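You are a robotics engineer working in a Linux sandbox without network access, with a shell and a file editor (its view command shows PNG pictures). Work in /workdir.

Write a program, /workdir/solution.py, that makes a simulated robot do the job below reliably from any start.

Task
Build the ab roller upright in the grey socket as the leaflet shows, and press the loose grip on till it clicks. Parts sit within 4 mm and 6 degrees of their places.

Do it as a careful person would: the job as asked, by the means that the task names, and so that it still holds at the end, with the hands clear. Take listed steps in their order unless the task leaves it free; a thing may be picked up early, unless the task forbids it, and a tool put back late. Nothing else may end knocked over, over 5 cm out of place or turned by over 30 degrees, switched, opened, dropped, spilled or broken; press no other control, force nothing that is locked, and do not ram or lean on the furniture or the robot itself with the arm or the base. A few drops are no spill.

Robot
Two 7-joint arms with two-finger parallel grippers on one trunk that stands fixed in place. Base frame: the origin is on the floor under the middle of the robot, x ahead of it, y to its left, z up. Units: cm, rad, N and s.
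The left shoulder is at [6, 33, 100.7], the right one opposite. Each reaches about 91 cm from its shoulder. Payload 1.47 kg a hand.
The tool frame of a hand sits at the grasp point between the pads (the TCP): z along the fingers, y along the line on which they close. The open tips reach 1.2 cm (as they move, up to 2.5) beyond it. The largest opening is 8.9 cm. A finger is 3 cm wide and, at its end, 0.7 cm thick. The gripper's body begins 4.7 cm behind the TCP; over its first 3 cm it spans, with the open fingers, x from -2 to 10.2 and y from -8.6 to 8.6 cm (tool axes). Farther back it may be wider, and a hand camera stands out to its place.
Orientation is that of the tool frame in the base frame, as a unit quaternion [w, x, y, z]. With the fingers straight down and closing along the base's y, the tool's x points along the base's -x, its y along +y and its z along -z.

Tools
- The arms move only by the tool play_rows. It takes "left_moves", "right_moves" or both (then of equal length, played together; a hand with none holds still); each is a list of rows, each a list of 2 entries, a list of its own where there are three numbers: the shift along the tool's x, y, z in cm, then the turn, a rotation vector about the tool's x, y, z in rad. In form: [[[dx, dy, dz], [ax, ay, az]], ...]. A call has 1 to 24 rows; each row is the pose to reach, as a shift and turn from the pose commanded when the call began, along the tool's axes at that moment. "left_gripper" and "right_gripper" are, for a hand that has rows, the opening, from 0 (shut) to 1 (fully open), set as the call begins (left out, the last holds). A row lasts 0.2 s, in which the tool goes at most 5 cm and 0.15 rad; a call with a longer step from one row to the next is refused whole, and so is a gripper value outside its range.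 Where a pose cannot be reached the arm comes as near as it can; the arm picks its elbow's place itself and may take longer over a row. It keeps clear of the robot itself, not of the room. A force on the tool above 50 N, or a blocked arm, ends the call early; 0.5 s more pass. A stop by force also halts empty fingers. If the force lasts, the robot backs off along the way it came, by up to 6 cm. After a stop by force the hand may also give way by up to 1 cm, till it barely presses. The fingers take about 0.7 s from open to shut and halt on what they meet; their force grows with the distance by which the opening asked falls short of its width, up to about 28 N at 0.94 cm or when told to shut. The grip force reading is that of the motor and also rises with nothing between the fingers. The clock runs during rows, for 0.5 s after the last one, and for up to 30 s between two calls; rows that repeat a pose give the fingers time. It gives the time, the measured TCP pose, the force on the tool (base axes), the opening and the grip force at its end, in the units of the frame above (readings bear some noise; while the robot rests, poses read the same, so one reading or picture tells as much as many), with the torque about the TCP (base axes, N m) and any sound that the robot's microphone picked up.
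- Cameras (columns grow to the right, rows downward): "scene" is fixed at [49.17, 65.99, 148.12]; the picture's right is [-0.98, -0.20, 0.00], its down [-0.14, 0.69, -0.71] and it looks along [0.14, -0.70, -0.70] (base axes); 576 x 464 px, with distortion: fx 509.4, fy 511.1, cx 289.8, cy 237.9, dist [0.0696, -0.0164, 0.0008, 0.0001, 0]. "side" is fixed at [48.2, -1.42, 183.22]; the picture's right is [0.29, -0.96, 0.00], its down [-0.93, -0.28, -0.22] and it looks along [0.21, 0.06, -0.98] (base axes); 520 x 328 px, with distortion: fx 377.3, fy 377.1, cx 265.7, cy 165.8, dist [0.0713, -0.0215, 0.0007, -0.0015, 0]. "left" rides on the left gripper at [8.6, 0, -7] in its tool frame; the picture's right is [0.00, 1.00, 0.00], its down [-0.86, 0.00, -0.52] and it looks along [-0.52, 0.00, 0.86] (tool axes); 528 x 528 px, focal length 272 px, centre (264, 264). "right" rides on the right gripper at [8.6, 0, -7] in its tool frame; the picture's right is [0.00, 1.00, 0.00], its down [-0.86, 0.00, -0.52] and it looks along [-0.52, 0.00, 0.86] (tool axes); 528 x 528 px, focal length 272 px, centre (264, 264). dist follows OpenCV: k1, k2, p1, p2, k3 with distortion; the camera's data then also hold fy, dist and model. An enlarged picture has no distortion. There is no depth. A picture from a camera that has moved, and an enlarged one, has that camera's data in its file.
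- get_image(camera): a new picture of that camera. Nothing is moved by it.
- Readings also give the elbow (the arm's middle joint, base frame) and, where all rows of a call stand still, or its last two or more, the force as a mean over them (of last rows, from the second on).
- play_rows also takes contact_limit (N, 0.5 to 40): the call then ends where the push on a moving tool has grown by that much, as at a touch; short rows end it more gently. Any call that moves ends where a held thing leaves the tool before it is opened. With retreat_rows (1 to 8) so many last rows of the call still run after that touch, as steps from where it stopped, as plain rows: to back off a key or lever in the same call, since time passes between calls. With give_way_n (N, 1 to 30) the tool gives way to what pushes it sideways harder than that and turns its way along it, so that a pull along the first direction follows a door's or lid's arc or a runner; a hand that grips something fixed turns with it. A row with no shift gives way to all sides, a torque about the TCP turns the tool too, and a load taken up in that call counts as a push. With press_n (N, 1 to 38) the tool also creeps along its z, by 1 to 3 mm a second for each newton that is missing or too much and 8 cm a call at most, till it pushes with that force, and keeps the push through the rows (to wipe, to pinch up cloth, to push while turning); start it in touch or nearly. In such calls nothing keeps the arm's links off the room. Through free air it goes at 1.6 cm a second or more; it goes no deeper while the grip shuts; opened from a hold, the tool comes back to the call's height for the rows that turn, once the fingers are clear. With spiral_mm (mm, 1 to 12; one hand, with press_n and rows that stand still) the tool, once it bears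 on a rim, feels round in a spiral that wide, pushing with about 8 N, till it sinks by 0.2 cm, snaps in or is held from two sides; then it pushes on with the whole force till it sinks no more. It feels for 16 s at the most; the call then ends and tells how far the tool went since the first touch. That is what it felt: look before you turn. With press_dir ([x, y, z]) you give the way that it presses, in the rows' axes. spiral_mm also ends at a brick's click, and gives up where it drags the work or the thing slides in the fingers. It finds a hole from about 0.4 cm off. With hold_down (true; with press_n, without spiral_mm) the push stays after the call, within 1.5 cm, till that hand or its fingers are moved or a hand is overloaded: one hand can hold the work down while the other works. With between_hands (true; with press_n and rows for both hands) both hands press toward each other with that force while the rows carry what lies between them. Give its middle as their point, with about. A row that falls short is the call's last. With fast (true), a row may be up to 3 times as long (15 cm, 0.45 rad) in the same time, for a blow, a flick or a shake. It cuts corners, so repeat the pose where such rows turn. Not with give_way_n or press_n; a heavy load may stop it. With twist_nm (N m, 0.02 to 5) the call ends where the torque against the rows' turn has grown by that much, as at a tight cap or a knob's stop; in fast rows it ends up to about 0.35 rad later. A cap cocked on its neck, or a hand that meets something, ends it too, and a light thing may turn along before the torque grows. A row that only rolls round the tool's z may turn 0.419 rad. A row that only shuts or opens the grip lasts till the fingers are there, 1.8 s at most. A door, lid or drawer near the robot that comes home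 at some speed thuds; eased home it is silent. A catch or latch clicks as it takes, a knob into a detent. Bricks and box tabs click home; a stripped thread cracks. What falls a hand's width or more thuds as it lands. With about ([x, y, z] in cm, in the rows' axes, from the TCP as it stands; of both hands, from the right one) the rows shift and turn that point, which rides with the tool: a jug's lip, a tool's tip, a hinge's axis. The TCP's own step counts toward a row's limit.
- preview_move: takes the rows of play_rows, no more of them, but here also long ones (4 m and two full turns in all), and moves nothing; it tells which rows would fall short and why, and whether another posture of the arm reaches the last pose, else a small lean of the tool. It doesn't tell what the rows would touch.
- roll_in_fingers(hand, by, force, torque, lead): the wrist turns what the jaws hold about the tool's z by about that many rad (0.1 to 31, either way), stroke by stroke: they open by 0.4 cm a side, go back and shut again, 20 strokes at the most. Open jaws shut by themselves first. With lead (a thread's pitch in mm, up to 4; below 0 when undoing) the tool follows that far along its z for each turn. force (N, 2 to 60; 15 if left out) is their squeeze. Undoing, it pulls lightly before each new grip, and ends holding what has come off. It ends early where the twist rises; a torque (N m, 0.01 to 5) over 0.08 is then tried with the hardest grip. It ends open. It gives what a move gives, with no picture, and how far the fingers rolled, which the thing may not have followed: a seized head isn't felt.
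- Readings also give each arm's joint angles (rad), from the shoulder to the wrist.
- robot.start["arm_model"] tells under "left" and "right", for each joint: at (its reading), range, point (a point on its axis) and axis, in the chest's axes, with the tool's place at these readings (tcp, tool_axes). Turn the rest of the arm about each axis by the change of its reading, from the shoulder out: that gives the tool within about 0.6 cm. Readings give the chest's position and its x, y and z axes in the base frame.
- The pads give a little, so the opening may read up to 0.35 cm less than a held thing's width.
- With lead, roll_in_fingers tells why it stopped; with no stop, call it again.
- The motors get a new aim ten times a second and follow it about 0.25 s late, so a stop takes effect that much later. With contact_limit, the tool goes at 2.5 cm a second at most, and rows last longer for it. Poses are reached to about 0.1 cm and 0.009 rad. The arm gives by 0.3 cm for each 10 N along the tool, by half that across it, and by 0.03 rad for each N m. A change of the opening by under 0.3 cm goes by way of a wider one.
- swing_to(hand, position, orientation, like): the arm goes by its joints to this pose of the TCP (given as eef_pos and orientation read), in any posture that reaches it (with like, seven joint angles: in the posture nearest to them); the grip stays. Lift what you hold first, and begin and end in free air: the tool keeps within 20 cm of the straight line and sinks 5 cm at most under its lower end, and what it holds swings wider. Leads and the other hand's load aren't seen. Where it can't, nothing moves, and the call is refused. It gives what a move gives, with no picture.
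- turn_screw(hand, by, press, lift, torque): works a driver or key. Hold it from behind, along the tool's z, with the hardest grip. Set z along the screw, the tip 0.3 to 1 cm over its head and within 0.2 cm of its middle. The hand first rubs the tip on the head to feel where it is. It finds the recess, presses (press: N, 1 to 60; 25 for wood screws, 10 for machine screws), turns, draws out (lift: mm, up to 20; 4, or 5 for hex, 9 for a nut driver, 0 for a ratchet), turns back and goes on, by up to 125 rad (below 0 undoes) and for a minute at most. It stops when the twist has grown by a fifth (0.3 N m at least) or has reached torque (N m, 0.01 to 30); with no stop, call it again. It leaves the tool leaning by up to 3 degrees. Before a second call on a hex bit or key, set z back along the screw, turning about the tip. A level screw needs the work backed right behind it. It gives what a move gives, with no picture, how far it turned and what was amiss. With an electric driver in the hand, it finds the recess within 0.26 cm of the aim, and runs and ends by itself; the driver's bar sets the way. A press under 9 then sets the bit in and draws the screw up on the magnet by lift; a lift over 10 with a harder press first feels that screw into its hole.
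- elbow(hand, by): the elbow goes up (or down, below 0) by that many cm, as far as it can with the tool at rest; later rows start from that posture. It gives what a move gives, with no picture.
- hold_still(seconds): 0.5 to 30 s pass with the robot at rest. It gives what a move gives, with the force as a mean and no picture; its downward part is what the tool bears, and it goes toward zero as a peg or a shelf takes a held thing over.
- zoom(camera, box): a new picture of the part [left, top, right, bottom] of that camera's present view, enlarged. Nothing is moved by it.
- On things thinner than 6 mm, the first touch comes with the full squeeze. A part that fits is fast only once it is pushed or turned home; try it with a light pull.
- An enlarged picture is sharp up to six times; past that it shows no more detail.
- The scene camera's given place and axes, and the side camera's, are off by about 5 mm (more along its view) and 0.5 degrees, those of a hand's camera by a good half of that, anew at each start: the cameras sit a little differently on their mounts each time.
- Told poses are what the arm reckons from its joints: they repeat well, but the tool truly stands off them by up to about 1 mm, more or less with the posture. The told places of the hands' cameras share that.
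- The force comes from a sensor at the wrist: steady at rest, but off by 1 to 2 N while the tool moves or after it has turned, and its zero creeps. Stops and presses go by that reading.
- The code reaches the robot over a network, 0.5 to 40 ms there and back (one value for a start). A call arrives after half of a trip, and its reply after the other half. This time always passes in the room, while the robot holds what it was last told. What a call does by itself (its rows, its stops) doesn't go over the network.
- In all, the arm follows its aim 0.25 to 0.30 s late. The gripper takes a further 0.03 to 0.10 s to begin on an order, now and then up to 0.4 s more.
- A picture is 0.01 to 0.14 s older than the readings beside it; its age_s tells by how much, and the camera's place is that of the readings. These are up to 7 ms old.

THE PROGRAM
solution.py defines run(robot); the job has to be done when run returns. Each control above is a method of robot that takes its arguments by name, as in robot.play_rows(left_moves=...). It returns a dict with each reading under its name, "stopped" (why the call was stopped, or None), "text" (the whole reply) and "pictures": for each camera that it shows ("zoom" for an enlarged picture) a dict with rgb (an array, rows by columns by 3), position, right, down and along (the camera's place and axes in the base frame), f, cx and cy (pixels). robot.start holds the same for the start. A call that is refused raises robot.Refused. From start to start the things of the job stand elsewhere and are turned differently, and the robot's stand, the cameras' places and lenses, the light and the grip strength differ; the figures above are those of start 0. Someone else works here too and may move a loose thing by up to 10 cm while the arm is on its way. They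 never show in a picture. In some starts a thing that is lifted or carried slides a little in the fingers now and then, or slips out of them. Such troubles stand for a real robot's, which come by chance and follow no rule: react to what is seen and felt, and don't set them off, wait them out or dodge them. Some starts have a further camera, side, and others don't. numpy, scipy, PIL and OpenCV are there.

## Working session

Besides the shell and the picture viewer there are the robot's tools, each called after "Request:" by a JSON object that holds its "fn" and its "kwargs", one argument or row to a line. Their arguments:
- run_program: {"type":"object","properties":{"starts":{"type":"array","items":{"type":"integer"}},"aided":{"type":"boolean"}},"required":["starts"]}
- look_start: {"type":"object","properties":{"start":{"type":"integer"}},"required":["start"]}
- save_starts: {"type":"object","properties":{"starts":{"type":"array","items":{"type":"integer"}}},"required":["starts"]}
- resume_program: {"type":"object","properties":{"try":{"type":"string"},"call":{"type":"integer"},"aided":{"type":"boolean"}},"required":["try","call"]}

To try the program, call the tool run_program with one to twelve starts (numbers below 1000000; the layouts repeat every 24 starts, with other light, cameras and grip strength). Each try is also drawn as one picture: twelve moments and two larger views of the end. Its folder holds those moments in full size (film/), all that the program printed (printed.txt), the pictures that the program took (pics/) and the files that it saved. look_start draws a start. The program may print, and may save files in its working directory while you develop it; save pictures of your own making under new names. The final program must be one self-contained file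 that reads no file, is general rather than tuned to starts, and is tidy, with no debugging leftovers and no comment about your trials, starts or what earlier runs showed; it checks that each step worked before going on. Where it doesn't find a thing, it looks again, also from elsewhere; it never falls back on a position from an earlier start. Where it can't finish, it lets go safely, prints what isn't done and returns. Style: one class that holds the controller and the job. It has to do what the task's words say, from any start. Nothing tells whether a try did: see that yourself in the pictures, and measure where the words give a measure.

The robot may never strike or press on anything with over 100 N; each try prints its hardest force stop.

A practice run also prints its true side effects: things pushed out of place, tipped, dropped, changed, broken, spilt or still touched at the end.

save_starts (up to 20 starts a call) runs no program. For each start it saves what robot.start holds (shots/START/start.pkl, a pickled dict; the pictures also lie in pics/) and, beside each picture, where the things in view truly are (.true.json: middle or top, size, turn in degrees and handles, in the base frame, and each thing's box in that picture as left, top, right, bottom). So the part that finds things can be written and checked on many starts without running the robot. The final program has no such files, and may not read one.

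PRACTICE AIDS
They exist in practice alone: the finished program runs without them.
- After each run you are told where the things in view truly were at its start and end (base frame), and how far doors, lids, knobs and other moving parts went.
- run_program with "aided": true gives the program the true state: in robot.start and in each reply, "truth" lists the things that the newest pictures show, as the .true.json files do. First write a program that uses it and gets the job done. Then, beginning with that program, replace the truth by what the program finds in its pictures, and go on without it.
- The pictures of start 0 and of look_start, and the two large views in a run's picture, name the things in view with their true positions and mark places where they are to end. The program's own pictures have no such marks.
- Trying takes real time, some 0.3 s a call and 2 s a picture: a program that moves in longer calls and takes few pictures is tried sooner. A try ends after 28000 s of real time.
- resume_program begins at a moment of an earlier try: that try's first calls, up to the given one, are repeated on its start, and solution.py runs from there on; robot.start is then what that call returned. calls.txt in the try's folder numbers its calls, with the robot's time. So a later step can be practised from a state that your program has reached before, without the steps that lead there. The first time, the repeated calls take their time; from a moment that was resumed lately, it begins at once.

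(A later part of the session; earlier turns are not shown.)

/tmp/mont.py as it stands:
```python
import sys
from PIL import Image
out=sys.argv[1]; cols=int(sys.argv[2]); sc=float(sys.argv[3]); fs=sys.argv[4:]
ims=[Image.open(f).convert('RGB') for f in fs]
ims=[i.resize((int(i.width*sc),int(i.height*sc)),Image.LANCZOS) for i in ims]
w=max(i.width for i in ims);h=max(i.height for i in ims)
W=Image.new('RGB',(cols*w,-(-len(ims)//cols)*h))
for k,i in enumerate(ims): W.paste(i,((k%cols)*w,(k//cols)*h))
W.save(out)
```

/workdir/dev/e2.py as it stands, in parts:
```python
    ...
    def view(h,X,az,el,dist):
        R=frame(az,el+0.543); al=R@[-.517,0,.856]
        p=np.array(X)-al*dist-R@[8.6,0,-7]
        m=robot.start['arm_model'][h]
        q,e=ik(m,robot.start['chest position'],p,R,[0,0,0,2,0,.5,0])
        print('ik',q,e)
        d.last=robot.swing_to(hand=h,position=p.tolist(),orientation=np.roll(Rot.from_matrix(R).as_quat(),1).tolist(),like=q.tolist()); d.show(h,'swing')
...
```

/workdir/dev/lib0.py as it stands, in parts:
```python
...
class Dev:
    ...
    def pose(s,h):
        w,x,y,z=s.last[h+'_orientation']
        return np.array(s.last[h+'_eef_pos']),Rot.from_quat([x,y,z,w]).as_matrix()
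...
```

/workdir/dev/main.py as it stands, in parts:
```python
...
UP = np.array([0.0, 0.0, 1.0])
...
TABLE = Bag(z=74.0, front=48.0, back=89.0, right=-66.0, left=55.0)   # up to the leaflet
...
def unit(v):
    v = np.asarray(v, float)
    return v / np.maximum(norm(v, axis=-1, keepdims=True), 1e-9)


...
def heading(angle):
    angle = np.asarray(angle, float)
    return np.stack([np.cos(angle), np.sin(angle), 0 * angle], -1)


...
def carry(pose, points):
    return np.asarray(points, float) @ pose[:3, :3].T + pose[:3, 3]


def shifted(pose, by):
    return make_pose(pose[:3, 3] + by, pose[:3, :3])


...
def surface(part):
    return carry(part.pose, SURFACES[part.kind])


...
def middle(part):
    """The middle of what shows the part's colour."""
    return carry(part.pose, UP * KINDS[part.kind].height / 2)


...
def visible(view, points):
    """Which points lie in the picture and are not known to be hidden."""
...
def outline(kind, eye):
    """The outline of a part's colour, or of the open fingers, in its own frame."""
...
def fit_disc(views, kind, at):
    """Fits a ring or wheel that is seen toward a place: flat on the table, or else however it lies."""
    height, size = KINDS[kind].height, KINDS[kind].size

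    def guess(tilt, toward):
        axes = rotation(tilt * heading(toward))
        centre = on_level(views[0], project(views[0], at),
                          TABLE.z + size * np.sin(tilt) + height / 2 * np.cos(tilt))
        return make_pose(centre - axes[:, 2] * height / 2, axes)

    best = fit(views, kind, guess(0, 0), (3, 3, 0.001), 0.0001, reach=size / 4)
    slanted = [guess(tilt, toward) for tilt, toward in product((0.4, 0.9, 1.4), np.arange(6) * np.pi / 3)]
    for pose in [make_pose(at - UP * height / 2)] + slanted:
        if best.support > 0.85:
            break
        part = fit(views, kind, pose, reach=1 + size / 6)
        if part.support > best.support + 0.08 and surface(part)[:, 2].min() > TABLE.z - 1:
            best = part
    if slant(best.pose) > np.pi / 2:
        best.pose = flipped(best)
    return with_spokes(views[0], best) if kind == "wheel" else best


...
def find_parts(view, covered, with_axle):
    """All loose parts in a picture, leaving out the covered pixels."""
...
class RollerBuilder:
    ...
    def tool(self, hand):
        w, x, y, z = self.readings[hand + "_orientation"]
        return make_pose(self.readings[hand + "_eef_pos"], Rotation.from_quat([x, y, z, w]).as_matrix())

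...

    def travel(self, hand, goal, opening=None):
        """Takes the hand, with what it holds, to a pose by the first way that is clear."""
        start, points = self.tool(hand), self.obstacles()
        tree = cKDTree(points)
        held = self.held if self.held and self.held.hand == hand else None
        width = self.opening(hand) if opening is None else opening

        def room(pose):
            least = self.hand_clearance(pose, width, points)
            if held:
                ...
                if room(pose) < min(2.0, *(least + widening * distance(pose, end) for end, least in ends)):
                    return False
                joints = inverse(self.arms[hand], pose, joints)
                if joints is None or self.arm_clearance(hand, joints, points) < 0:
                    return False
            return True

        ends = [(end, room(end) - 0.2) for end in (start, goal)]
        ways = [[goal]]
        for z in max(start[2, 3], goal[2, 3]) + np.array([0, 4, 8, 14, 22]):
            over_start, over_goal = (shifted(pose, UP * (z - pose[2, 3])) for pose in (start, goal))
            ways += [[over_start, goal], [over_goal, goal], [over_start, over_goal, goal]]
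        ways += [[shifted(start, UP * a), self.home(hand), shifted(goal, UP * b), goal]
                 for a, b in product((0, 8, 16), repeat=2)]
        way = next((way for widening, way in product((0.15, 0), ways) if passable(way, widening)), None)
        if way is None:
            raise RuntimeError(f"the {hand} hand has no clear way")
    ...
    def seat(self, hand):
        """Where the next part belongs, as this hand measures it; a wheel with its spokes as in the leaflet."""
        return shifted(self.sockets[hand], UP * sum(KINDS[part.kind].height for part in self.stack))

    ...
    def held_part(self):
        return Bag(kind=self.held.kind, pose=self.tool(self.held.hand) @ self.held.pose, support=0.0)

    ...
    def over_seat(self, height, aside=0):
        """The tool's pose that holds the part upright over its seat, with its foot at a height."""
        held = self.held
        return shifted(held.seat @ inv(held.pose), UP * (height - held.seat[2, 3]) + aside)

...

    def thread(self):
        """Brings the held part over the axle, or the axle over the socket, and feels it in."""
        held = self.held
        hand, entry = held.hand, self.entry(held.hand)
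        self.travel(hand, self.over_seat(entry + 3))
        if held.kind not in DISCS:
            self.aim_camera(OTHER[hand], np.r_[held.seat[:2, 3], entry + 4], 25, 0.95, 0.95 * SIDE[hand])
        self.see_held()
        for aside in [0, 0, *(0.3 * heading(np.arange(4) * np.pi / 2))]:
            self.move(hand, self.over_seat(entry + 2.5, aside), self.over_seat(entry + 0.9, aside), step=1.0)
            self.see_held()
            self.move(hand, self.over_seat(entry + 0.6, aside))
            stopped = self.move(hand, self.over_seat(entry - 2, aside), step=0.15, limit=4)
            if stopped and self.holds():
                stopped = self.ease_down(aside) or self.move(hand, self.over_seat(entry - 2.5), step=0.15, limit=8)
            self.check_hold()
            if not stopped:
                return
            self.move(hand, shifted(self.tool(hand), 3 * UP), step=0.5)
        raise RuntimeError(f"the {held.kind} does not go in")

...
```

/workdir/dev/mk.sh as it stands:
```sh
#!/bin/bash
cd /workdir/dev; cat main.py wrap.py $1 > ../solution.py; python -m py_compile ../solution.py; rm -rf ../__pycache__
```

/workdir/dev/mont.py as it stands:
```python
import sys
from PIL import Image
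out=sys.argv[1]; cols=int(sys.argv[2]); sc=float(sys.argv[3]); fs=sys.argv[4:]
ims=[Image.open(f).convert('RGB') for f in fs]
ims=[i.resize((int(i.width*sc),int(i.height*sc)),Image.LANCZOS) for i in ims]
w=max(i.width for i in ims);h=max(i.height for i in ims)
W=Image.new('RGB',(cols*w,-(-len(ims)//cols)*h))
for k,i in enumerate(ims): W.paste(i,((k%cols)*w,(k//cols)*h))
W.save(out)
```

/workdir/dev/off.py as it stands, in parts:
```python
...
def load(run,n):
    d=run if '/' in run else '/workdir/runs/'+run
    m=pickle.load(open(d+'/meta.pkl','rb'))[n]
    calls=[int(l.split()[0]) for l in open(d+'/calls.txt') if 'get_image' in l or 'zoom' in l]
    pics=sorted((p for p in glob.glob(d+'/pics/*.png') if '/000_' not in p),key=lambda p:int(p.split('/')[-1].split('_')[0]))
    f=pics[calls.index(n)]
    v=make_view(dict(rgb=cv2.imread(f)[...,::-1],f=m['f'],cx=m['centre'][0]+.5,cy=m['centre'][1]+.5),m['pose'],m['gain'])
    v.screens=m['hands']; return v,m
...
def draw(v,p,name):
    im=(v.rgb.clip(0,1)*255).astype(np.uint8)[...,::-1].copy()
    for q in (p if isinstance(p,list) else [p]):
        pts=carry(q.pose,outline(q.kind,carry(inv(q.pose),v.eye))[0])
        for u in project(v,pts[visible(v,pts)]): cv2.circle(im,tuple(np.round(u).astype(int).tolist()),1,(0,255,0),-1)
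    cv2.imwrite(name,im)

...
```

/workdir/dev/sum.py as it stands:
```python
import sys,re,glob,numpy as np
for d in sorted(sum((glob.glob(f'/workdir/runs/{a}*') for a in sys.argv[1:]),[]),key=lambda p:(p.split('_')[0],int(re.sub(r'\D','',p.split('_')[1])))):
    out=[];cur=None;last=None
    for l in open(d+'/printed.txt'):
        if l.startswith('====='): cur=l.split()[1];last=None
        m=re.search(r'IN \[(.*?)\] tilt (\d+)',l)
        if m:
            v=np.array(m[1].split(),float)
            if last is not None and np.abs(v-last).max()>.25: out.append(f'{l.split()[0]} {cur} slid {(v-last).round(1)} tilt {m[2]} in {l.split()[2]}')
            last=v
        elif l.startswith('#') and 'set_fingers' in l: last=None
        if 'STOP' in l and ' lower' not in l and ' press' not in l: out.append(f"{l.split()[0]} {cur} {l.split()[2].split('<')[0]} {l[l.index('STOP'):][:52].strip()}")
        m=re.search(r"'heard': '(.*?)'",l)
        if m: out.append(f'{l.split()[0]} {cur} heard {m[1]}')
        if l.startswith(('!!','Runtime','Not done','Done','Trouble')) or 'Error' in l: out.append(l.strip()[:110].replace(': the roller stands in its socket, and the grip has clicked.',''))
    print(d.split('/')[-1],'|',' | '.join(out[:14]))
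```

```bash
        hand = self.held.hand
        for force in (18, 28, 38):
            self.check_hold()
            self.move(hand, shifted(self.tool(hand), -1.2 * UP), step=0.07, limit=force)
            if self.clicked:
                return

    def put_down(self, place):
        """Sets the held part on the table, drawing it off the axle first if it is on it."""
        hand = self.held.hand
        if norm((self.held_part().pose - self.seat(hand))[:2, 3]) < 2:
            rise = max(self.entry(hand) + 3 - self.foot(), 0)
            self.move(hand, shifted(self.tool(hand), rise * UP), step=0.45, limit=15)
        self.go_home(OTHER[hand])
        pose = place @ inv(self.held.pose)
        self.travel(hand, shifted(pose, 4 * UP))
        self.move(hand, shifted(pose, -0.5 * UP), step=0.2, limit=4)
        self.let_go()

    def let_go(self):
        """Opens the fingers and draws the hand away: upward on the table, backward at the socket."""
        hand, part = self.held.hand, self.held_part()
        self.set_fingers(hand, max(KINDS[part.kind].opening, self.opening(hand)))
        self.held, tool = None, self.tool(hand)
        if norm((part.pose - self.seat(hand))[:2, 3]) < 2.5:
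            self.bringer, part.pose = hand, self.seat(hand)
            clear = shifted(tool, UP * (4.0 if part.kind == "wheel" else 0.8))
            way = [clear, shifted(clear, 2 * UP - 7 * unit(tool[:3, 2] * (1, 1, 0)))]
        else:
            way = [shifted(tool, 6 * UP)]
        if self.bringer or surface(part)[:, 2].min() < TABLE.z + 3:
            self.loose.append(part)
        self.move(hand, *way, step=1.0)

    def free_hand(self):
        """After a trouble: puts the part back where it was taken, if the fingers still hold it."""
        if self.held and self.holds() and self.held.origin is not None:
            self.put_down(self.held.origin)
        elif self.held:
            self.let_go()

    # ------------------------------------------------------------ the steps

    def prepare(self):
        """Calibrates the cameras and finds the socket."""
        for hand in SIDE:
            if self.fixtures:
                self.go_home(hand)
            else:
                self.swing_home(hand)
        for hand in SIDE:
            self.calibrate(hand)
        views = [self.look(hand) for hand in SIDE]
        self.note([part for view in views for part in self.loose_parts(view)])
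        self.find_socket(views)
        return True

    def sits_right(self, part):
        off = inv(self.seat(self.bringer)) @ part.pose
        return (abs(off[2, 3]) < 0.4 and slant(off) < 0.07
                and (part.kind != "wheel" or abs(azimuth(off[:3, 0])) < 0.06)
                and (part.kind != "grip" or self.clicked))

    def advance(self):
        """Takes the next step one stage on. Returns whether its part is seen to sit in its place."""
        kind = STEPS[len(self.stack)]
        self.free_hand()
        part = self.find_built_in(kind) if self.bringer else None
        if part and self.sits_right(part):
            self.stack.append(part)
            self.screens[1:] = [(inv(self.sockets[self.bringer]), ROD_BOX)]
            self.bringer = None
            return True
        if part:
            self.loose = [other for other in self.loose if not same_part(part, other)] + [part]
            self.take(part, built_in=True)
            self.turn_into_line()
        else:
            self.bringer, self.clicked = None, False
            self.take(self.locate(kind), built_in=False)
            held = self.held
            if held.seat is None:
                self.put_down(self.handiest(held.hand, kind, self.free_spot(held.hand), inv(held.pose)))
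                return False
            self.thread()
        self.lower()
        if kind == "grip":
            self.press()
        self.let_go()
        return False

    def persist(self, stage):
        """Repeats a stage until it reports success."""
        for _ in range(TRIES):
            try:
                if stage():
                    return True
            except self.troubles as trouble:
                print(f"Trouble: {trouble}.")
        return False

    def withdraw(self):
        """Sets down whatever is still held and takes both hands home."""
        with suppress(*self.troubles):
            self.free_hand()
        with suppress(*self.troubles):
            if self.held:
                tool = self.tool(self.held.hand)
                self.move(self.held.hand, shifted(tool, UP * (TABLE.z - tool[2, 3])), step=0.3, limit=4)
                self.let_go()
        for hand in SIDE:
            with suppress(*self.troubles):
                self.go_home(hand)

    def run(self):
        going = self.persist(self.prepare)
        while going and len(self.stack) < len(STEPS):
            going = self.persist(self.advance)
        self.withdraw()
        if going:
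            print("Done: the roller stands in its socket, and the grip has clicked.")
        else:
            print(f"Not done: {', '.join(STEPS[len(self.stack):])} not built in.")


def run(robot):
    RollerBuilder(robot).run()
''')
sub('''from itertools import product''','''from contextlib import suppress
from itertools import chain, product''')
sub('''AXLE_LENGTH = 26.1''','''DISCS = ("ring", "wheel")
AXLE_LENGTH = 26.1''')
sub('''def slant(pose):''','''def distance(a, b):
    return norm(a[:3, 3] - b[:3, 3])


def slant(pose):''')
sub('''    chain, points, axes = make_pose(arm.base), [], []''','''    link, points, axes = make_pose(arm.base), [], []''')
sub('carry(chain, point)','carry(link, point)'); sub('chain[:3, :3] @ axis','link[:3, :3] @ axis'); sub('chain = chain @ make','link = link @ make'); sub('return chain @ arm.tool','return link @ arm.tool')
sub('''

# ---------------------------------------------------------------- pictures''','''

def same_part(a, b):
    """Whether two sightings are too close together to be two parts."""
    return KINDS[a.kind].colour == KINDS[b.kind].colour and norm(middle(a) - middle(b)) < 1.4 * KINDS[a.kind].size


# ---------------------------------------------------------------- pictures''')
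sub('''def find_parts(view''','''def find_plates(view):
    """The socket's rough pose, with its x along the length of the plate, for each wooden plate in a view."""
    top = TABLE.z + PLATE_HEIGHT
    for points in patches(view, view.masks["wood"], top, 70):
        centre, sides, angle = cv2.minAreaRect(points[:, :2].astype(np.float32))
        if 10 < min(sides) and max(sides) < 17.5:
            length = np.radians(angle) + (np.pi / 2 if sides[0] < sides[1] else 0)
            yield make_pose((*centre, top), rotation(UP * (wrap(length + np.pi / 2, np.pi) - np.pi / 2)))


def find_parts(view''')
sub('height=5.0, size=4.0,','height=5.0, size=2.7,')
open('dev/main.py','w').write(s)

w=open('dev/wrap.py').read()
w=w.replace("hands=v.hands","hands=v.screens").replace("fixtures=list(s.fixtures)","fixtures=dict(s.fixtures)")
w=w.replace("""    def build_in(s, kind):
        print('=====', kind); return super().build_in(kind)""","""    def advance(s):
        print('=====', STEPS[len(s.stack)], len(s.stack)); return super().advance()
    def measure(s, p):
        try: p = super().measure(p)
        except RuntimeError as e: print('!! measure', e); raise
        print('   measured', p.kind, _desc(p)); return p
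    def sits_right(s, p):
        off = inv(s.seat(s.bringer)) @ p.pose; r = super().sits_right(p)
        print('   sits' if r else '!! sits not', p.kind, off[:3, 3], f'slant {np.degrees(slant(off)):.1f} spin {np.degrees(azimuth(off[:3, 0])):.1f} sup {p.support:.2f}',
              [int(wrap(t['yaw'] + 90, 72)) for t in sorted(SPY.truth, key=lambda t: t['centre'][2]) if 'wheel' in t['name'] and t['centre'][2] > 80])
        return r""")
w=w.replace("if who not in ('find_parts', '<listcomp>'):","if who not in ('find_parts', '<listcomp>') and (who != 'fit_disc' or len(views) > 1):")
w=w.replace("n != 'build_in'","n not in ('advance', 'persist')")
w=w.replace("if k != 'pictures'})","if k not in ('pictures', 'text', 'truth')})")
open('dev/wrap.py','w').write(w)
o=open('dev/off.py').read().replace("v.hands=m","v.screens=m"); open('dev/off.py','w').write(o)
o=open('dev/sum.py').read().replace("'Not done','Done')","'Not done','Done','Trouble')").replace("l.strip()[:150]","l.strip()[:110].replace(': the roller stands in its socket, and the grip has clicked.','')").replace("[:60].strip()","[:52].strip()"); open('dev/sum.py','w').write(o)
E
dev/mk.sh; python -m pyflakes dev/main.py 2>/dev/null
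cat > /tmp/d2.py <<'E'
import sys,time; sys.path.insert(0,'/workdir/dev')
from off import *
for d in ('008_start0','009_start2'):
    M=pickle.load(open('/workdir/runs/'+d+'/meta.pkl','rb')); s=int(d.split('start')[1])
    B=RollerBuilder(Bag(Refused=KeyError,start=pickle.load(open(f'/workdir/shots/{s}/start.pkl','rb'))))
    for n in list(M)[:30]:
        v,m=load(d,n)
        if v.f>300: continue
        B.readings=m['readings'];B.stack=m['stack'];B.sockets=m['sockets'];B.fixtures={p.kind:p for p in m['fixtures']}
        t=time.time(); P=B.loose_parts(v); t=time.time()-t
        o=[]
        for p in P:
            c=carry(p.pose,UP*(26.1 if p.kind=='axle' else KINDS[p.kind].height)/2)
            try:e=norm(c-truth(m,p.kind,c)['centre'])
            except: e=99
            if e>.5 or p.support<.85: o.append(f'{p.kind} e{e:.1f} s{p.support:.2f} sl{slant(p.pose):.1f}')
        print(n,len(P),f'{t:.1f}s',o)
    for n in list(M):
        m=M[n]
        if len(m['stack'])==1 and len(m['loose'])==5: break
    B.readings=m['readings'];B.stack=m['stack'];B.sockets=m['sockets'];B.loose=m['loose']
    for p in B.loose:
        p.pose=make_pose((*p.pose[:2,3],74)); t=time.time(); pl=B.plan_grasp(p,False); print(p.kind,pl.hand,pl.seat is not None,np.arccos(-pl.grasp[2,2]).round(2),round(time.time()-t,2))
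E
python /tmp/d2.py
```

```text
9 2 0.2s []
10 4 0.3s []
13 3 0.1s []
17 4 0.2s ['ring e1.1 s0.96 sl0.1']
20 2 0.2s []
21 5 0.2s []
22 2 0.2s []
23 5 0.2s []
25 1 0.1s []
47 1 0.0s []
48 5 0.2s ['wheel e0.6 s0.97 sl0.0']
50 2 0.0s []
74 1 0.0s []
75 4 0.2s []
77 3 0.2s ['grip e0.5 s1.00 sl0.0']
86 0 0.6s []
88 1 0.9s ['ring e1.5 s0.79 sl1.4']
100 1 0.0s []
ring right True 1.03 0.12
ring right True 1.03 0.11
grip right True 1.1 0.07
wheel left True 0.52 0.08
wheel right True 0.52 0.08
9 2 0.2s []
10 4 0.3s []
13 2 0.1s []
17 1 0.0s []
20 4 0.4s ['wheel e32.4 s0.71 sl0.9']
21 4 0.2s []
22 3 0.2s []
23 4 0.2s []
25 3 0.3s ['wheel e27.4 s0.75 sl0.8']
48 2 0.0s []
49 4 0.2s []
51 2 0.0s []
73 1 0.0s []
74 3 0.2s []
76 3 0.3s ['ring e1.0 s0.00 sl0.0']
86 1 0.5s []
88 1 0.6s []
99 2 0.2s ['wheel e31.7 s0.69 sl0.9']
ring right True 1.03 0.12
ring right True 1.03 0.09
grip right True 1.1 0.06
wheel left True 0.52 0.06
wheel right True 0.52 0.07
```

```bash
cd /workdir && cat > dev/ed.py <<'E'
class Ed:
    def __init__(s,p='/workdir/dev/main.py'): s.p=p; s.s=open(p).read()
    def sub(s,a,b,all=False):
        assert s.s.count(a)>=1 and (all or s.s.count(a)==1),(s.s.count(a),a)
        s.s=s.s.replace(a,b)
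    def span(s,a,b,new):
        i=s.s.index(a); j=s.s.index(b,i) if b else len(s.s); s.s=s.s[:i]+new+s.s[j:]
    def __enter__(s): return s
    def __exit__(s,t,*a):
        if t is None: open(s.p,'w').write(s.s)
E
PYTHONPATH=dev python -B - <<'E'
from ed import Ed
with Ed() as e:
    e.sub('''> 0.2 else part)
    return parts
''','''> 0.2 else part)
    for part in parts:
        in_sight = visible(view, carry(part.pose, outline(part.kind, carry(inv(part.pose), view.eye))[0]))
        part.support *= min(1, in_sight.mean() / 0.8)
    return [part for part in parts if over_table(middle(part))]
''')
    e.sub('''            x, y, _ = points.mean(0)
            if area > least and TABLE.front - 3 < x < TABLE.back + 2 and TABLE.right < y < TABLE.left:
''','''            if area > least and over_table(points.mean(0)):
''')
    e.sub('''def headroom(''','''def over_table(point):
    return TABLE.front - 3 < point[0] < TABLE.back + 2 and TABLE.right < point[1] < TABLE.left


def headroom(''')
    e.sub('over_table = np.hypot','to_table = np.hypot'); e.sub('np.r_[over_table,','np.r_[to_table,')
E
python /tmp/d2.py | grep "wheel e"; dev/mk.sh
```

```text
13 3 0.1s ['wheel e0.1 s0.32 sl0.0', 'wheel e0.1 s0.62 sl0.0']
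17 4 0.3s ['ring e1.1 s0.34 sl0.1', 'wheel e0.2 s0.57 sl0.0', 'wheel e0.2 s0.45 sl0.0']
21 5 0.3s ['wheel e0.3 s0.71 sl0.0']
23 5 0.3s ['wheel e0.4 s0.71 sl0.0']
48 5 0.3s ['wheel e0.6 s0.75 sl0.0']
75 4 0.3s ['wheel e0.3 s0.76 sl0.0']
20 4 0.4s ['wheel e32.4 s0.71 sl0.9']
25 3 0.3s ['wheel e27.4 s0.71 sl0.8', 'wheel e0.0 s0.55 sl0.0']
99 2 0.2s ['wheel e31.7 s0.69 sl0.9']
```

Request:
{"fn": "run_program", "kwargs": {
  "starts": [3,8,11,13],
  "aided": true
}}

```text
start 3: the program ran to its end; ended at 394 s after 233 calls; force stops 0; side effects: none; picture: runs/011_start3/film.png
truly, at the start (base frame, cm): roller axle middle [56.2, 15.1, 77.5], turned 6.0 degrees; spacer ring middle [53.8, -22.3, 74.5], turned -73.0 degrees; roller wheel middle [73.1, 20.7, 75.5], turned -127.0 degrees; roller wheel middle [73.7, -26.6, 75.5], turned -25.0 degrees; spacer ring middle [54.2, -30.0, 74.5], turned -34.0 degrees; roller grip middle [54.7, -42.6, 79.2], turned -63.0 degrees; axle rest middle [56.0, 17.1, 75.7], turned -84.0 degrees
truly, at the end (base frame, cm): roller axle middle [71.0, -6.0, 88.5], turned -27.0 degrees; spacer ring middle [71.0, -6.0, 86.5], turned -63.0 degrees; roller wheel middle [71.0, -6.0, 91.5], turned -162.0 degrees; roller wheel middle [71.0, -6.0, 88.5], turned -17.0 degrees; spacer ring middle [71.0, -6.0, 93.5], turned -57.0 degrees; roller grip middle [71.0, -6.0, 99.3], turned -33.0 degrees; axle rest middle [56.0, 17.1, 75.7], turned -84.0 degrees
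                                                                                                                                                                                                                                                                                                                                                                                                                                                                                                                                                                                                                                                                                                                                                                                                                                                                                                                                                                                                                                                                                                                                                                                                                                                                                                                                                                                                                                                                                                                                                                                                                                                                                                                                                                                                                                                                                                                                                                                                                                                                                                                                                                                                                                                                                                                                                                                                                                                                                                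                                                                                                end

start 8: the program ran to its end; ended at 640 s after 402 calls; force stops 0; side effects: roller grip on the floor; picture: runs/011_start8/film.png
truly, at the start (base frame, cm): roller axle middle [55.9, 11.1, 77.5], turned 10.0 degrees; spacer ring middle [61.0, -21.8, 74.5], turned -24.0 degrees; roller wheel middle [74.8, 20.1, 75.5], turned -123.0 degrees; roller wheel middle [76.1, -27.1, 75.5], turned -28.0 degrees; spacer ring middle [59.6, -31.4, 74.5], turned -72.0 degrees; roller grip middle [53.8, -42.2, 79.2], turned -104.0 degrees; axle rest middle [55.6, 13.1, 75.7], turned -80.0 degrees
truly, at the end (base frame, cm): roller axle middle [71.0, -6.0, 88.5], turned -25.0 degrees; spacer ring middle [71.1, -6.0, 86.5], turned -14.0 degrees; roller wheel middle [71.0, -6.1, 91.5], turned -162.0 degrees; roller wheel middle [71.1, -6.1, 88.5], turned -18.0 degrees; spacer ring middle [71.1, -6.0, 93.5], turned -51.0 degrees; roller grip middle [90.3, -4.3, 5.2], turned -105.0 degrees; axle rest middle [55.6, 13.1, 75.7], turned -79.0 degrees
                                                                                                                                                                                                                                                                                                                                                                                                                                                                                                                                                                                                                                                                                                                                                                                                                                                                                                                                                                                                                                                                                                                                                                                                                                                         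                                                                                                                                                                                                                                                                                                                                                                                                                                                                                                                                                                                                                                                                                                                                                                                                                                                                                                                                                                                                                                                                                                                                                                                                                                                                                                                                       end

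start 11: the program ran to its end; ended at 368 s after 221 calls; force stops 0; side effects: none; picture: runs/011_start11/film.png
truly, at the start (base frame, cm): roller axle middle [54.4, 22.3, 77.5], turned -7.0 degrees; spacer ring middle [58.4, -19.6, 74.5], turned -91.0 degrees; roller wheel middle [73.7, 17.6, 75.5], turned -162.0 degrees; roller wheel middle [72.5, -24.2, 75.5], turned -16.0 degrees; spacer ring middle [52.9, -30.5, 74.5], turned -39.0 degrees; roller grip middle [69.9, -39.3, 79.2], turned -108.0 degrees; axle rest middle [54.7, 24.3, 75.7], turned -97.0 degrees
truly, at the end (base frame, cm): roller axle middle [71.1, -6.0, 88.5], turned -24.0 degrees; spacer ring middle [71.0, -6.0, 86.5], turned -83.0 degrees; roller wheel middle [71.1, -6.0, 91.5], turned -162.0 degrees; roller wheel middle [71.0, -6.0, 88.5], turned -17.0 degrees; spacer ring middle [71.0, -6.0, 93.5], turned -20.0 degrees; roller grip middle [71.1, -6.0, 99.3], turned -80.0 degrees; axle rest middle [54.7, 24.3, 75.7], turned -97.0 degrees
                                                                                                                                                                                                                                                                                                                                                                                                                                                                                                                                                                                                                                                                                                                                                                                                                                                                                                                                                                                                                                                                                                                                                                                                                                                                                                                                                                                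                                                                                                                                                                                                                                                                                                                                                                                                                                                                                                                                                                                                                                                                                                                                                                                                                                                                                                                                                                                                                                                                                                                                                                                                                end

start 13: the program ran to its end; ended at 331 s after 193 calls; force stops 0; side effects: none; picture: runs/011_start13/film.png
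truly, at the start (base frame, cm): roller axle middle [57.0, 9.7, 77.5], turned -14.0 degrees; spacer ring middle [53.2, -20.4, 74.5], turned -69.0 degrees; roller wheel middle [76.2, 22.8, 75.5], turned -165.0 degrees; roller wheel middle [75.6, -24.2, 75.5], turned -47.0 degrees; spacer ring middle [58.5, -32.8, 74.5], turned -39.0 degrees; roller grip middle [70.4, -46.1, 79.2], turned -87.0 degrees; axle rest middle [57.6, 11.7, 75.7], turned -104.0 degrees
truly, at the end (base frame, cm): roller axle middle [71.0, -6.0, 88.5], turned -25.0 degrees; spacer ring middle [71.0, -6.0, 86.5], turned -58.0 degrees; roller wheel middle [71.0, -6.1, 91.5], turned -162.0 degrees; roller wheel middle [71.1, -6.0, 88.5], turned -19.0 degrees; spacer ring middle [71.0, -6.0, 93.5], turned -25.0 degrees; roller grip middle [71.0, -6.0, 99.3], turned -54.0 degrees; axle rest middle [57.5, 11.7, 75.7], turned -104.0 degrees
                                                                                                                                                                                                                                                                                                                                                                                                                                                                                                                                                                                                                                                                                                                                                                                                                                                                                                                                                                                                                                                                                                                                                                                                                                                                                                                                                                                                                                                                                                                           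                                                                                                                                                                                                                                                                                                                                                                                                                                                                                                                                                                                                                                                                                                                                                                                                                                                                                                                                                                                                                                                                     end
```

```bash
cd /workdir && python dev/sum.py 011 | cut -c1-900; grep -h "sits" runs/011*/printed.txt | cut -c1-100;  sed -n '/===== grip/,$p' runs/011_start8/printed.txt | sed -n 1,22p | cut -c1-200
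```

```text
011_start3 | #36 axle thread STOP in row 11 (left hand): touch; the | #88 wheel slid [-0.1  0.   0.3] tilt 2 in travel<thread | #114 wheel slid [-9.7 26.5 13.8] tilt 0 in travel<thread | #114 wheel travel STOP in row 14 (left hand): the held thing left the | #114 wheel heard thud | Trouble: the wheel is not in the fingers. | #159 ring slid [-13.1  -5.8  17. ] tilt 0 in travel<thread | #159 ring travel STOP in row 10 (right hand): the held thing left the | #159 ring heard thud | Trouble: the ring is not in the fingers. | #201 grip slid [-11.2   6.   11.7] tilt 94 in travel<thread | #201 grip travel STOP in row 8 (right hand): the held thing left the | Trouble: the grip is not in the fingers. | #227 grip heard snap
011_start8 | #38 axle slid [-0.4  0.   0.1] tilt 0 in set_fingers<let_go | #139 ring slid [-0.3  0.   0.1] tilt 5 in travel<thread | #164 grip slid [-82.8 -45.   76.2] tilt 72 in travel<thread | #164 grip travel STOP in row 16 (right hand): the held thing left the | #164 grip heard thud, thud, thud, thud | Trouble: the grip is not in the fingers. | Trouble: no loose grip is to be seen. | Trouble: no loose grip is to be seen. | Trouble: no loose grip is to be seen. | Trouble: no loose grip is to be seen. | Trouble: no loose grip is to be seen. | Trouble: no loose grip is to be seen. | Trouble: no loose grip is to be seen. | Trouble: no loose grip is to be seen.
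011_start11 | Trouble: the wheel is no longer where it was. | #173 grip slid [-2.4  0.1  0.9] tilt 0 in travel<thread | #173 grip travel STOP in row 3 (right hand): the held thing left the | Trouble: the grip is not in the fingers. | #189 grip slid [-14.9   5.7   6.6] tilt 0 in travel<thread | #189 grip travel STOP in row 11 (right hand): the held thing left the | #189 grip heard thud | Trouble: the grip is not in the fingers. | #206 grip slid [-0.5 -0.1  0.1] tilt 1 in travel<thread | #215 grip heard snap | Done
011_start13 | #39 axle slid [-0.3 -0.1  0.2] tilt 0 in set_fingers<let_go | #136 ring slid [-28.6   0.5  16.8] tilt 0 in travel<thread | #136 ring travel STOP in row 16 (right hand): the held thing left the | #136 ring heard thud | Trouble: the ring is not in the fingers. | #187 grip heard snap | Done
   sits axle [ 0.03 -0.04  0.01] slant 0.9 spin 0.0 sup 0.95 []
   sits ring [0.02 0.01 0.08] slant 0.2 spin -0.0 sup 0.83 []
   sits wheel [-0.04  0.06 -0.  ] slant 1.1 spin 1.0 sup 0.99 [1]
   sits wheel [-0.02  0.1  -0.03] slant 1.6 spin 0.5 sup 0.97 [1, 0]
   sits ring [0.02 0.01 0.1 ] slant 0.2 spin -0.0 sup 0.81 [1, 0]
   sits grip [-0.    0.08  0.19] slant 0.7 spin 0.0 sup 0.99 [1, 0]
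   sits axle [-0.01 -0.01  0.04] slant 0.2 spin -0.0 sup 0.97 []
   sits ring [0.02 0.01 0.09] slant 0.3 spin 0.0 sup 0.87 []
   sits wheel [-0.05  0.14  0.06] slant 2.4 spin -0.5 sup 0.98 [-1]
   sits wheel [-0.02  0.04  0.02] slant 0.5 spin 0.0 sup 0.97 [-1, 0]
   sits ring [0.02 0.01 0.13] slant 0.2 spin -0.0 sup 0.84 [-1, 0]
   sits grip [0.01 0.06 0.13] slant 0.5 spin 0.0 sup 0.99 [-1, 0]
   sits axle [0.   0.06 0.08] slant 0.7 spin 0.0 sup 0.97 []
   sits ring [-0.   -0.    0.09] slant 0.3 spin 0.0 sup 0.82 []
   sits wheel [-0.02  0.03  0.03] slant 0.7 spin 1.0 sup 0.99 [1]
   sits wheel [ 0.04  0.03 -0.01] slant 0.5 spin 0.5 sup 0.98 [1, 0]
   sits ring [0.02 0.01 0.1 ] slant 0.2 spin -0.0 sup 0.82 [1, 0]
   sits grip [-0.05  0.02  0.19] slant 0.4 spin 0.0 sup 0.99 [1, 0]
   sits axle [0.01 0.   0.08] slant 0.2 spin 0.0 sup 0.99 []
   sits ring [-0.02 -0.01  0.08] slant 0.1 spin -0.0 sup 0.89 []
   sits wheel [0.05 0.03 0.03] slant 0.8 spin 0.5 sup 1.00 [0]
   sits wheel [-0.    0.    0.05] slant 0.1 spin -0.0 sup 1.00 [0, 0]
   sits ring [0.   0.   0.08] slant 0.2 spin -0.0 sup 0.87 [0, 0]
===== grip 5
#151 260.3 travel<go_home<survey r [43.97, -29.11, 106.95] F [-0.3, 0.0, -0.3] M [0.03, 0.0, -0.02] w 8.88 0.0   
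#152 261.8 swing_home<go_home<survey r [44.01, -29.01, 106.99] F [0.2, 0.0, -0.5] M [0.02, 0.04, -0.02] w 8.88 0.0   
   survey grip [ 54.   -42.16  79.09] 1.00
#155 264.1 travel<aim_camera<measure r [48.38, -41.13, 94.56] F [-0.4, 0.1, -0.5] M [0.01, 0.01, -0.02] w 8.88 0.3   
#157 265.9 travel<aim_camera<measure r [43.5, -40.17, 89.29] F [0.0, -0.1, -0.3] M [0.01, 0.01, -0.02] w 8.88 0.1   
   fit measure grip pic 158 [ 53.95 -42.16  79.22] z [-0.36 -0.11 57.3 ] yaw -0 sup 1.00 err [0.15 0.04 0.02] tilt 0 yaw -104.0
   measured grip [ 53.95 -42.16  79.22] z [-0.36 -0.11 57.3 ] yaw -0 sup 1.00 err [0.15 0.04 0.02] tilt 0 yaw -104.0
#159 267.8 travel<take r [53.45, -42.06, 88.22] F [0.4, -0.1, 0.0] M [-0.01, 0.02, -0.02] w 5.96 0.0   
   fit take grip pic 160 [ 53.87 -42.21  79.22] z [-0.36 -0.11 57.3 ] yaw 0 sup 1.00 err [ 0.07 -0.01  0.02] tilt 0 yaw -104.0
#161 271.9 take r [53.34, -42.12, 81.24] F [-0.4, 0.2, 0.1] M [-0.01, -0.01, -0.02] w 5.96 0.0   
#162 273.7 set_fingers<take r [53.35, -42.12, 81.24] F [0.0, 0.1, 0.5] M [0.02, 0.0, 0.01] w 2.96 28.0   
#163 275.4 take r [53.23, -42.08, 86.24] F [-0.3, 0.1, -0.8] M [-0.02, -0.06, -0.02] w 2.96 27.5 IN [-1.5  0.   1.3] tilt 0  
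#164 279.5 travel<thread r [53.09, -42.06, 114.12] F [-0.4, 0.6, 0.1] M [-0.04, -0.04, -0.04] w 0.0 20.4 IN [-84.3 -45.   77.5] tilt 72 STOP in row 16 (right hand): the held thing left the tool; the c
Trouble: the grip is not in the fingers.
===== grip 5
#165 281.2 set_fingers<let_go<free_hand r [53.12, -42.1, 113.79] F [-0.1, 0.3, 0.0] M [-0.02, 0.0, -0.04] w 6.0 0.1 IN [-84.4 -44.   74.5] tilt 0  
#166 283.2 let_go<free_hand r [53.13, -42.05, 119.85] F [-0.2, 0.2, -0.3] M [-0.02, -0.04, -0.03] w 6.0 0.0   
#167 285.4 travel<go_home<survey r [44.01, -28.95, 106.95] F [-0.5, 0.3, -0.5] M [0.01, -0.05, -0.03] w 6.0 0.0   
#168 287.2 set_fingers<go_home<survey r [44.02, -28.96, 106.96] F [-0.6, 0.3, -0.4] M [0.0, -0.05, -0.04] w 8.88 0.0   
   survey 
#171 289.1 travel<aim_camera<search r [52.45, -19.75, 101.23] F [-0.9, 0.1, -0.5] M [0.05, -0.08, -0.02] w 8.88 0.1   
```

```bash
cd /workdir && cat > /tmp/e.py <<'E'
import sys,time; sys.path.insert(0,'/workdir/dev')
from off import *
for i,n in enumerate((20,25)):
    v,m=load('009_start2',n)
    P=find_parts(v,np.zeros((528,528),bool),True)
    print([(p.kind,middle(p).round(1),round(p.support,2)) for p in P]); draw(v,P,f'/tmp/e{i}.png')
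E
python /tmp/e.py; python dev/mont.py /tmp/m.png 2 1 /tmp/e0.png /tmp/e1.png
```

```text
[('ring', array([61.7, -9.3, 74.5]), np.float64(0.87)), ('wheel', array([75.3, 24.3, 75.5]), np.float64(0.99)), ('wheel', array([54.9, 44.9, 90. ]), np.float64(0.71)), ('axle', array([59.2, 32.8, 76.7]), np.float64(0.97))]
[('wheel', array([59.9, 44.4, 86.1]), np.float64(0.71)), ('wheel', array([75.3, 24.3, 75.5]), np.float64(0.55)), ('axle', array([58.9, 32.6, 77.3]), np.float64(0.99))]
```

View /tmp/m.png

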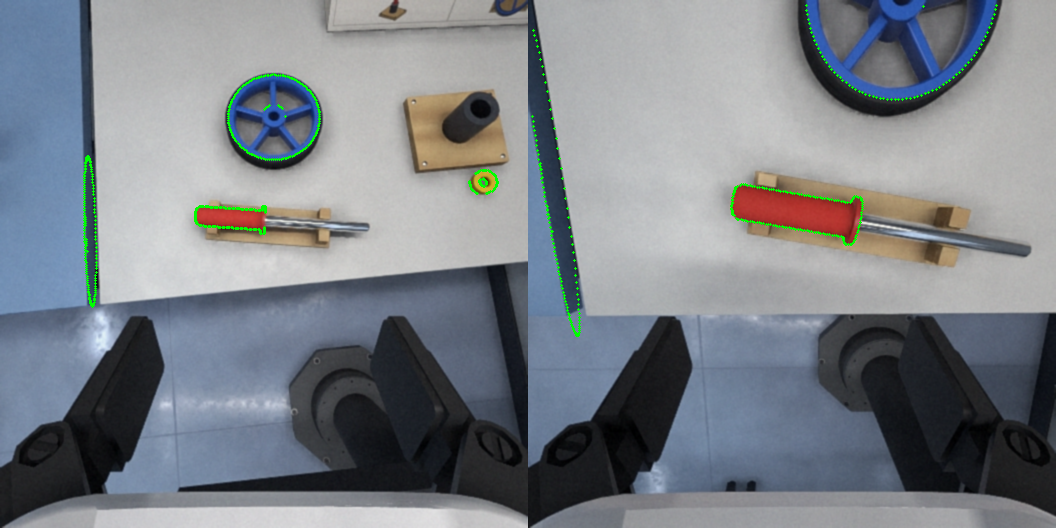

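```bash
cd /workdir && PYTHONPATH=dev python -B - <<'E'
from ed import Ed
with Ed() as e:
    e.sub('''        if part.support > best.support + 0.08 and surface(part)[:, 2].min() > TABLE.z - 1:
            best = part
''','''        rests = -1 < surface(part)[:, 2].min() - TABLE.z < 4
        edge_on = kind == "wheel" and abs(unit(views[0].eye - middle(part)) @ part.pose[:3, 2]) < 0.25
        if part.support > best.support + 0.08 and rests and not edge_on:
            best = part
''')
    e.sub('''    def travel(self, hand, goal, opening=None):
        """Takes the hand, with what it holds, to a pose by the first way that is clear."""''','''    def travel(self, hand, goal, opening=None, preferred=()):
        """Takes the hand, with what it holds, to a pose by the first way that is clear."""''')
    e.sub("ways = [[goal]]","ways = [*preferred, [goal]]")
    e.sub('''    def thread(self):''','''    def low_ways(self, goal):
        """Ways on which the held part stays low until it is beside the socket, over bare table and far from its edge."""
        held, part, start = self.held, self.held_part(), self.tool(self.held.hand)
        radius = 8 if held.kind == "wheel" else 2
        around = 13 if any(other.kind == "wheel" for other in self.stack) else 10
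        spots = held.seat[:3, 3] + (around + radius) * heading(np.arange(24) * np.pi / 12)
        level = np.array([1, 1, 0])
        others = cKDTree(np.concatenate([surface(other) for other in self.loose] + [[held.seat[:3, 3]]]) * level)
        from_middle = np.abs(spots[:, 0] - (TABLE.front + TABLE.back) / 2)
        crowding = (radius + 4 - others.query(spots * level)[0]).clip(0)
        centre = surface(part).mean(0)
        costs = norm((spots - centre) * level, axis=1) + 1.5 * from_middle + 6 * crowding
        for spot, rise in product(spots[costs.argsort()[:5]], (0, 3, 8)):
            yield [shifted(start, (spot - centre) * level + rise * UP), shifted(goal, spot - held.seat[:3, 3]), goal]

    def thread(self):''')
    e.sub('''        self.travel(hand, self.over_seat(entry + 3))
''','''        above = self.over_seat(entry + 3)
        self.travel(hand, above, preferred=self.low_ways(above))
''')
with Ed('/workdir/dev/sum.py') as e:
    e.sub("if last is not None and np.abs(v-last).max()>.25: out","if last is not None and .35<np.abs(v-last).max()<2.3 and 'set_fingers' not in l and 'left the' not in l: out")
    e.sub("""        if 'STOP' in l and""","""        if 'left the' in l: out.append(f"{l.split()[0]} {cur} SLIP at {l[l.index('['):l.index(']')+1]}")
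        elif 'STOP' in l and""")
    e.sub("if m: out.append(f'{l.split()[0]} {cur} heard {m[1]}')","if m and 'left the' not in l and not (m[1]=='snap' and cur=='grip'): out.append(f'{l.split()[0]} {cur} heard {m[1]}')")
    e.sub("or 'Error' in l:","and not (out and 'SLIP' in out[-1] and 'not in the fingers' in l) or 'Error' in l:")
E
dev/mk.sh
```

```text
(no output)
```

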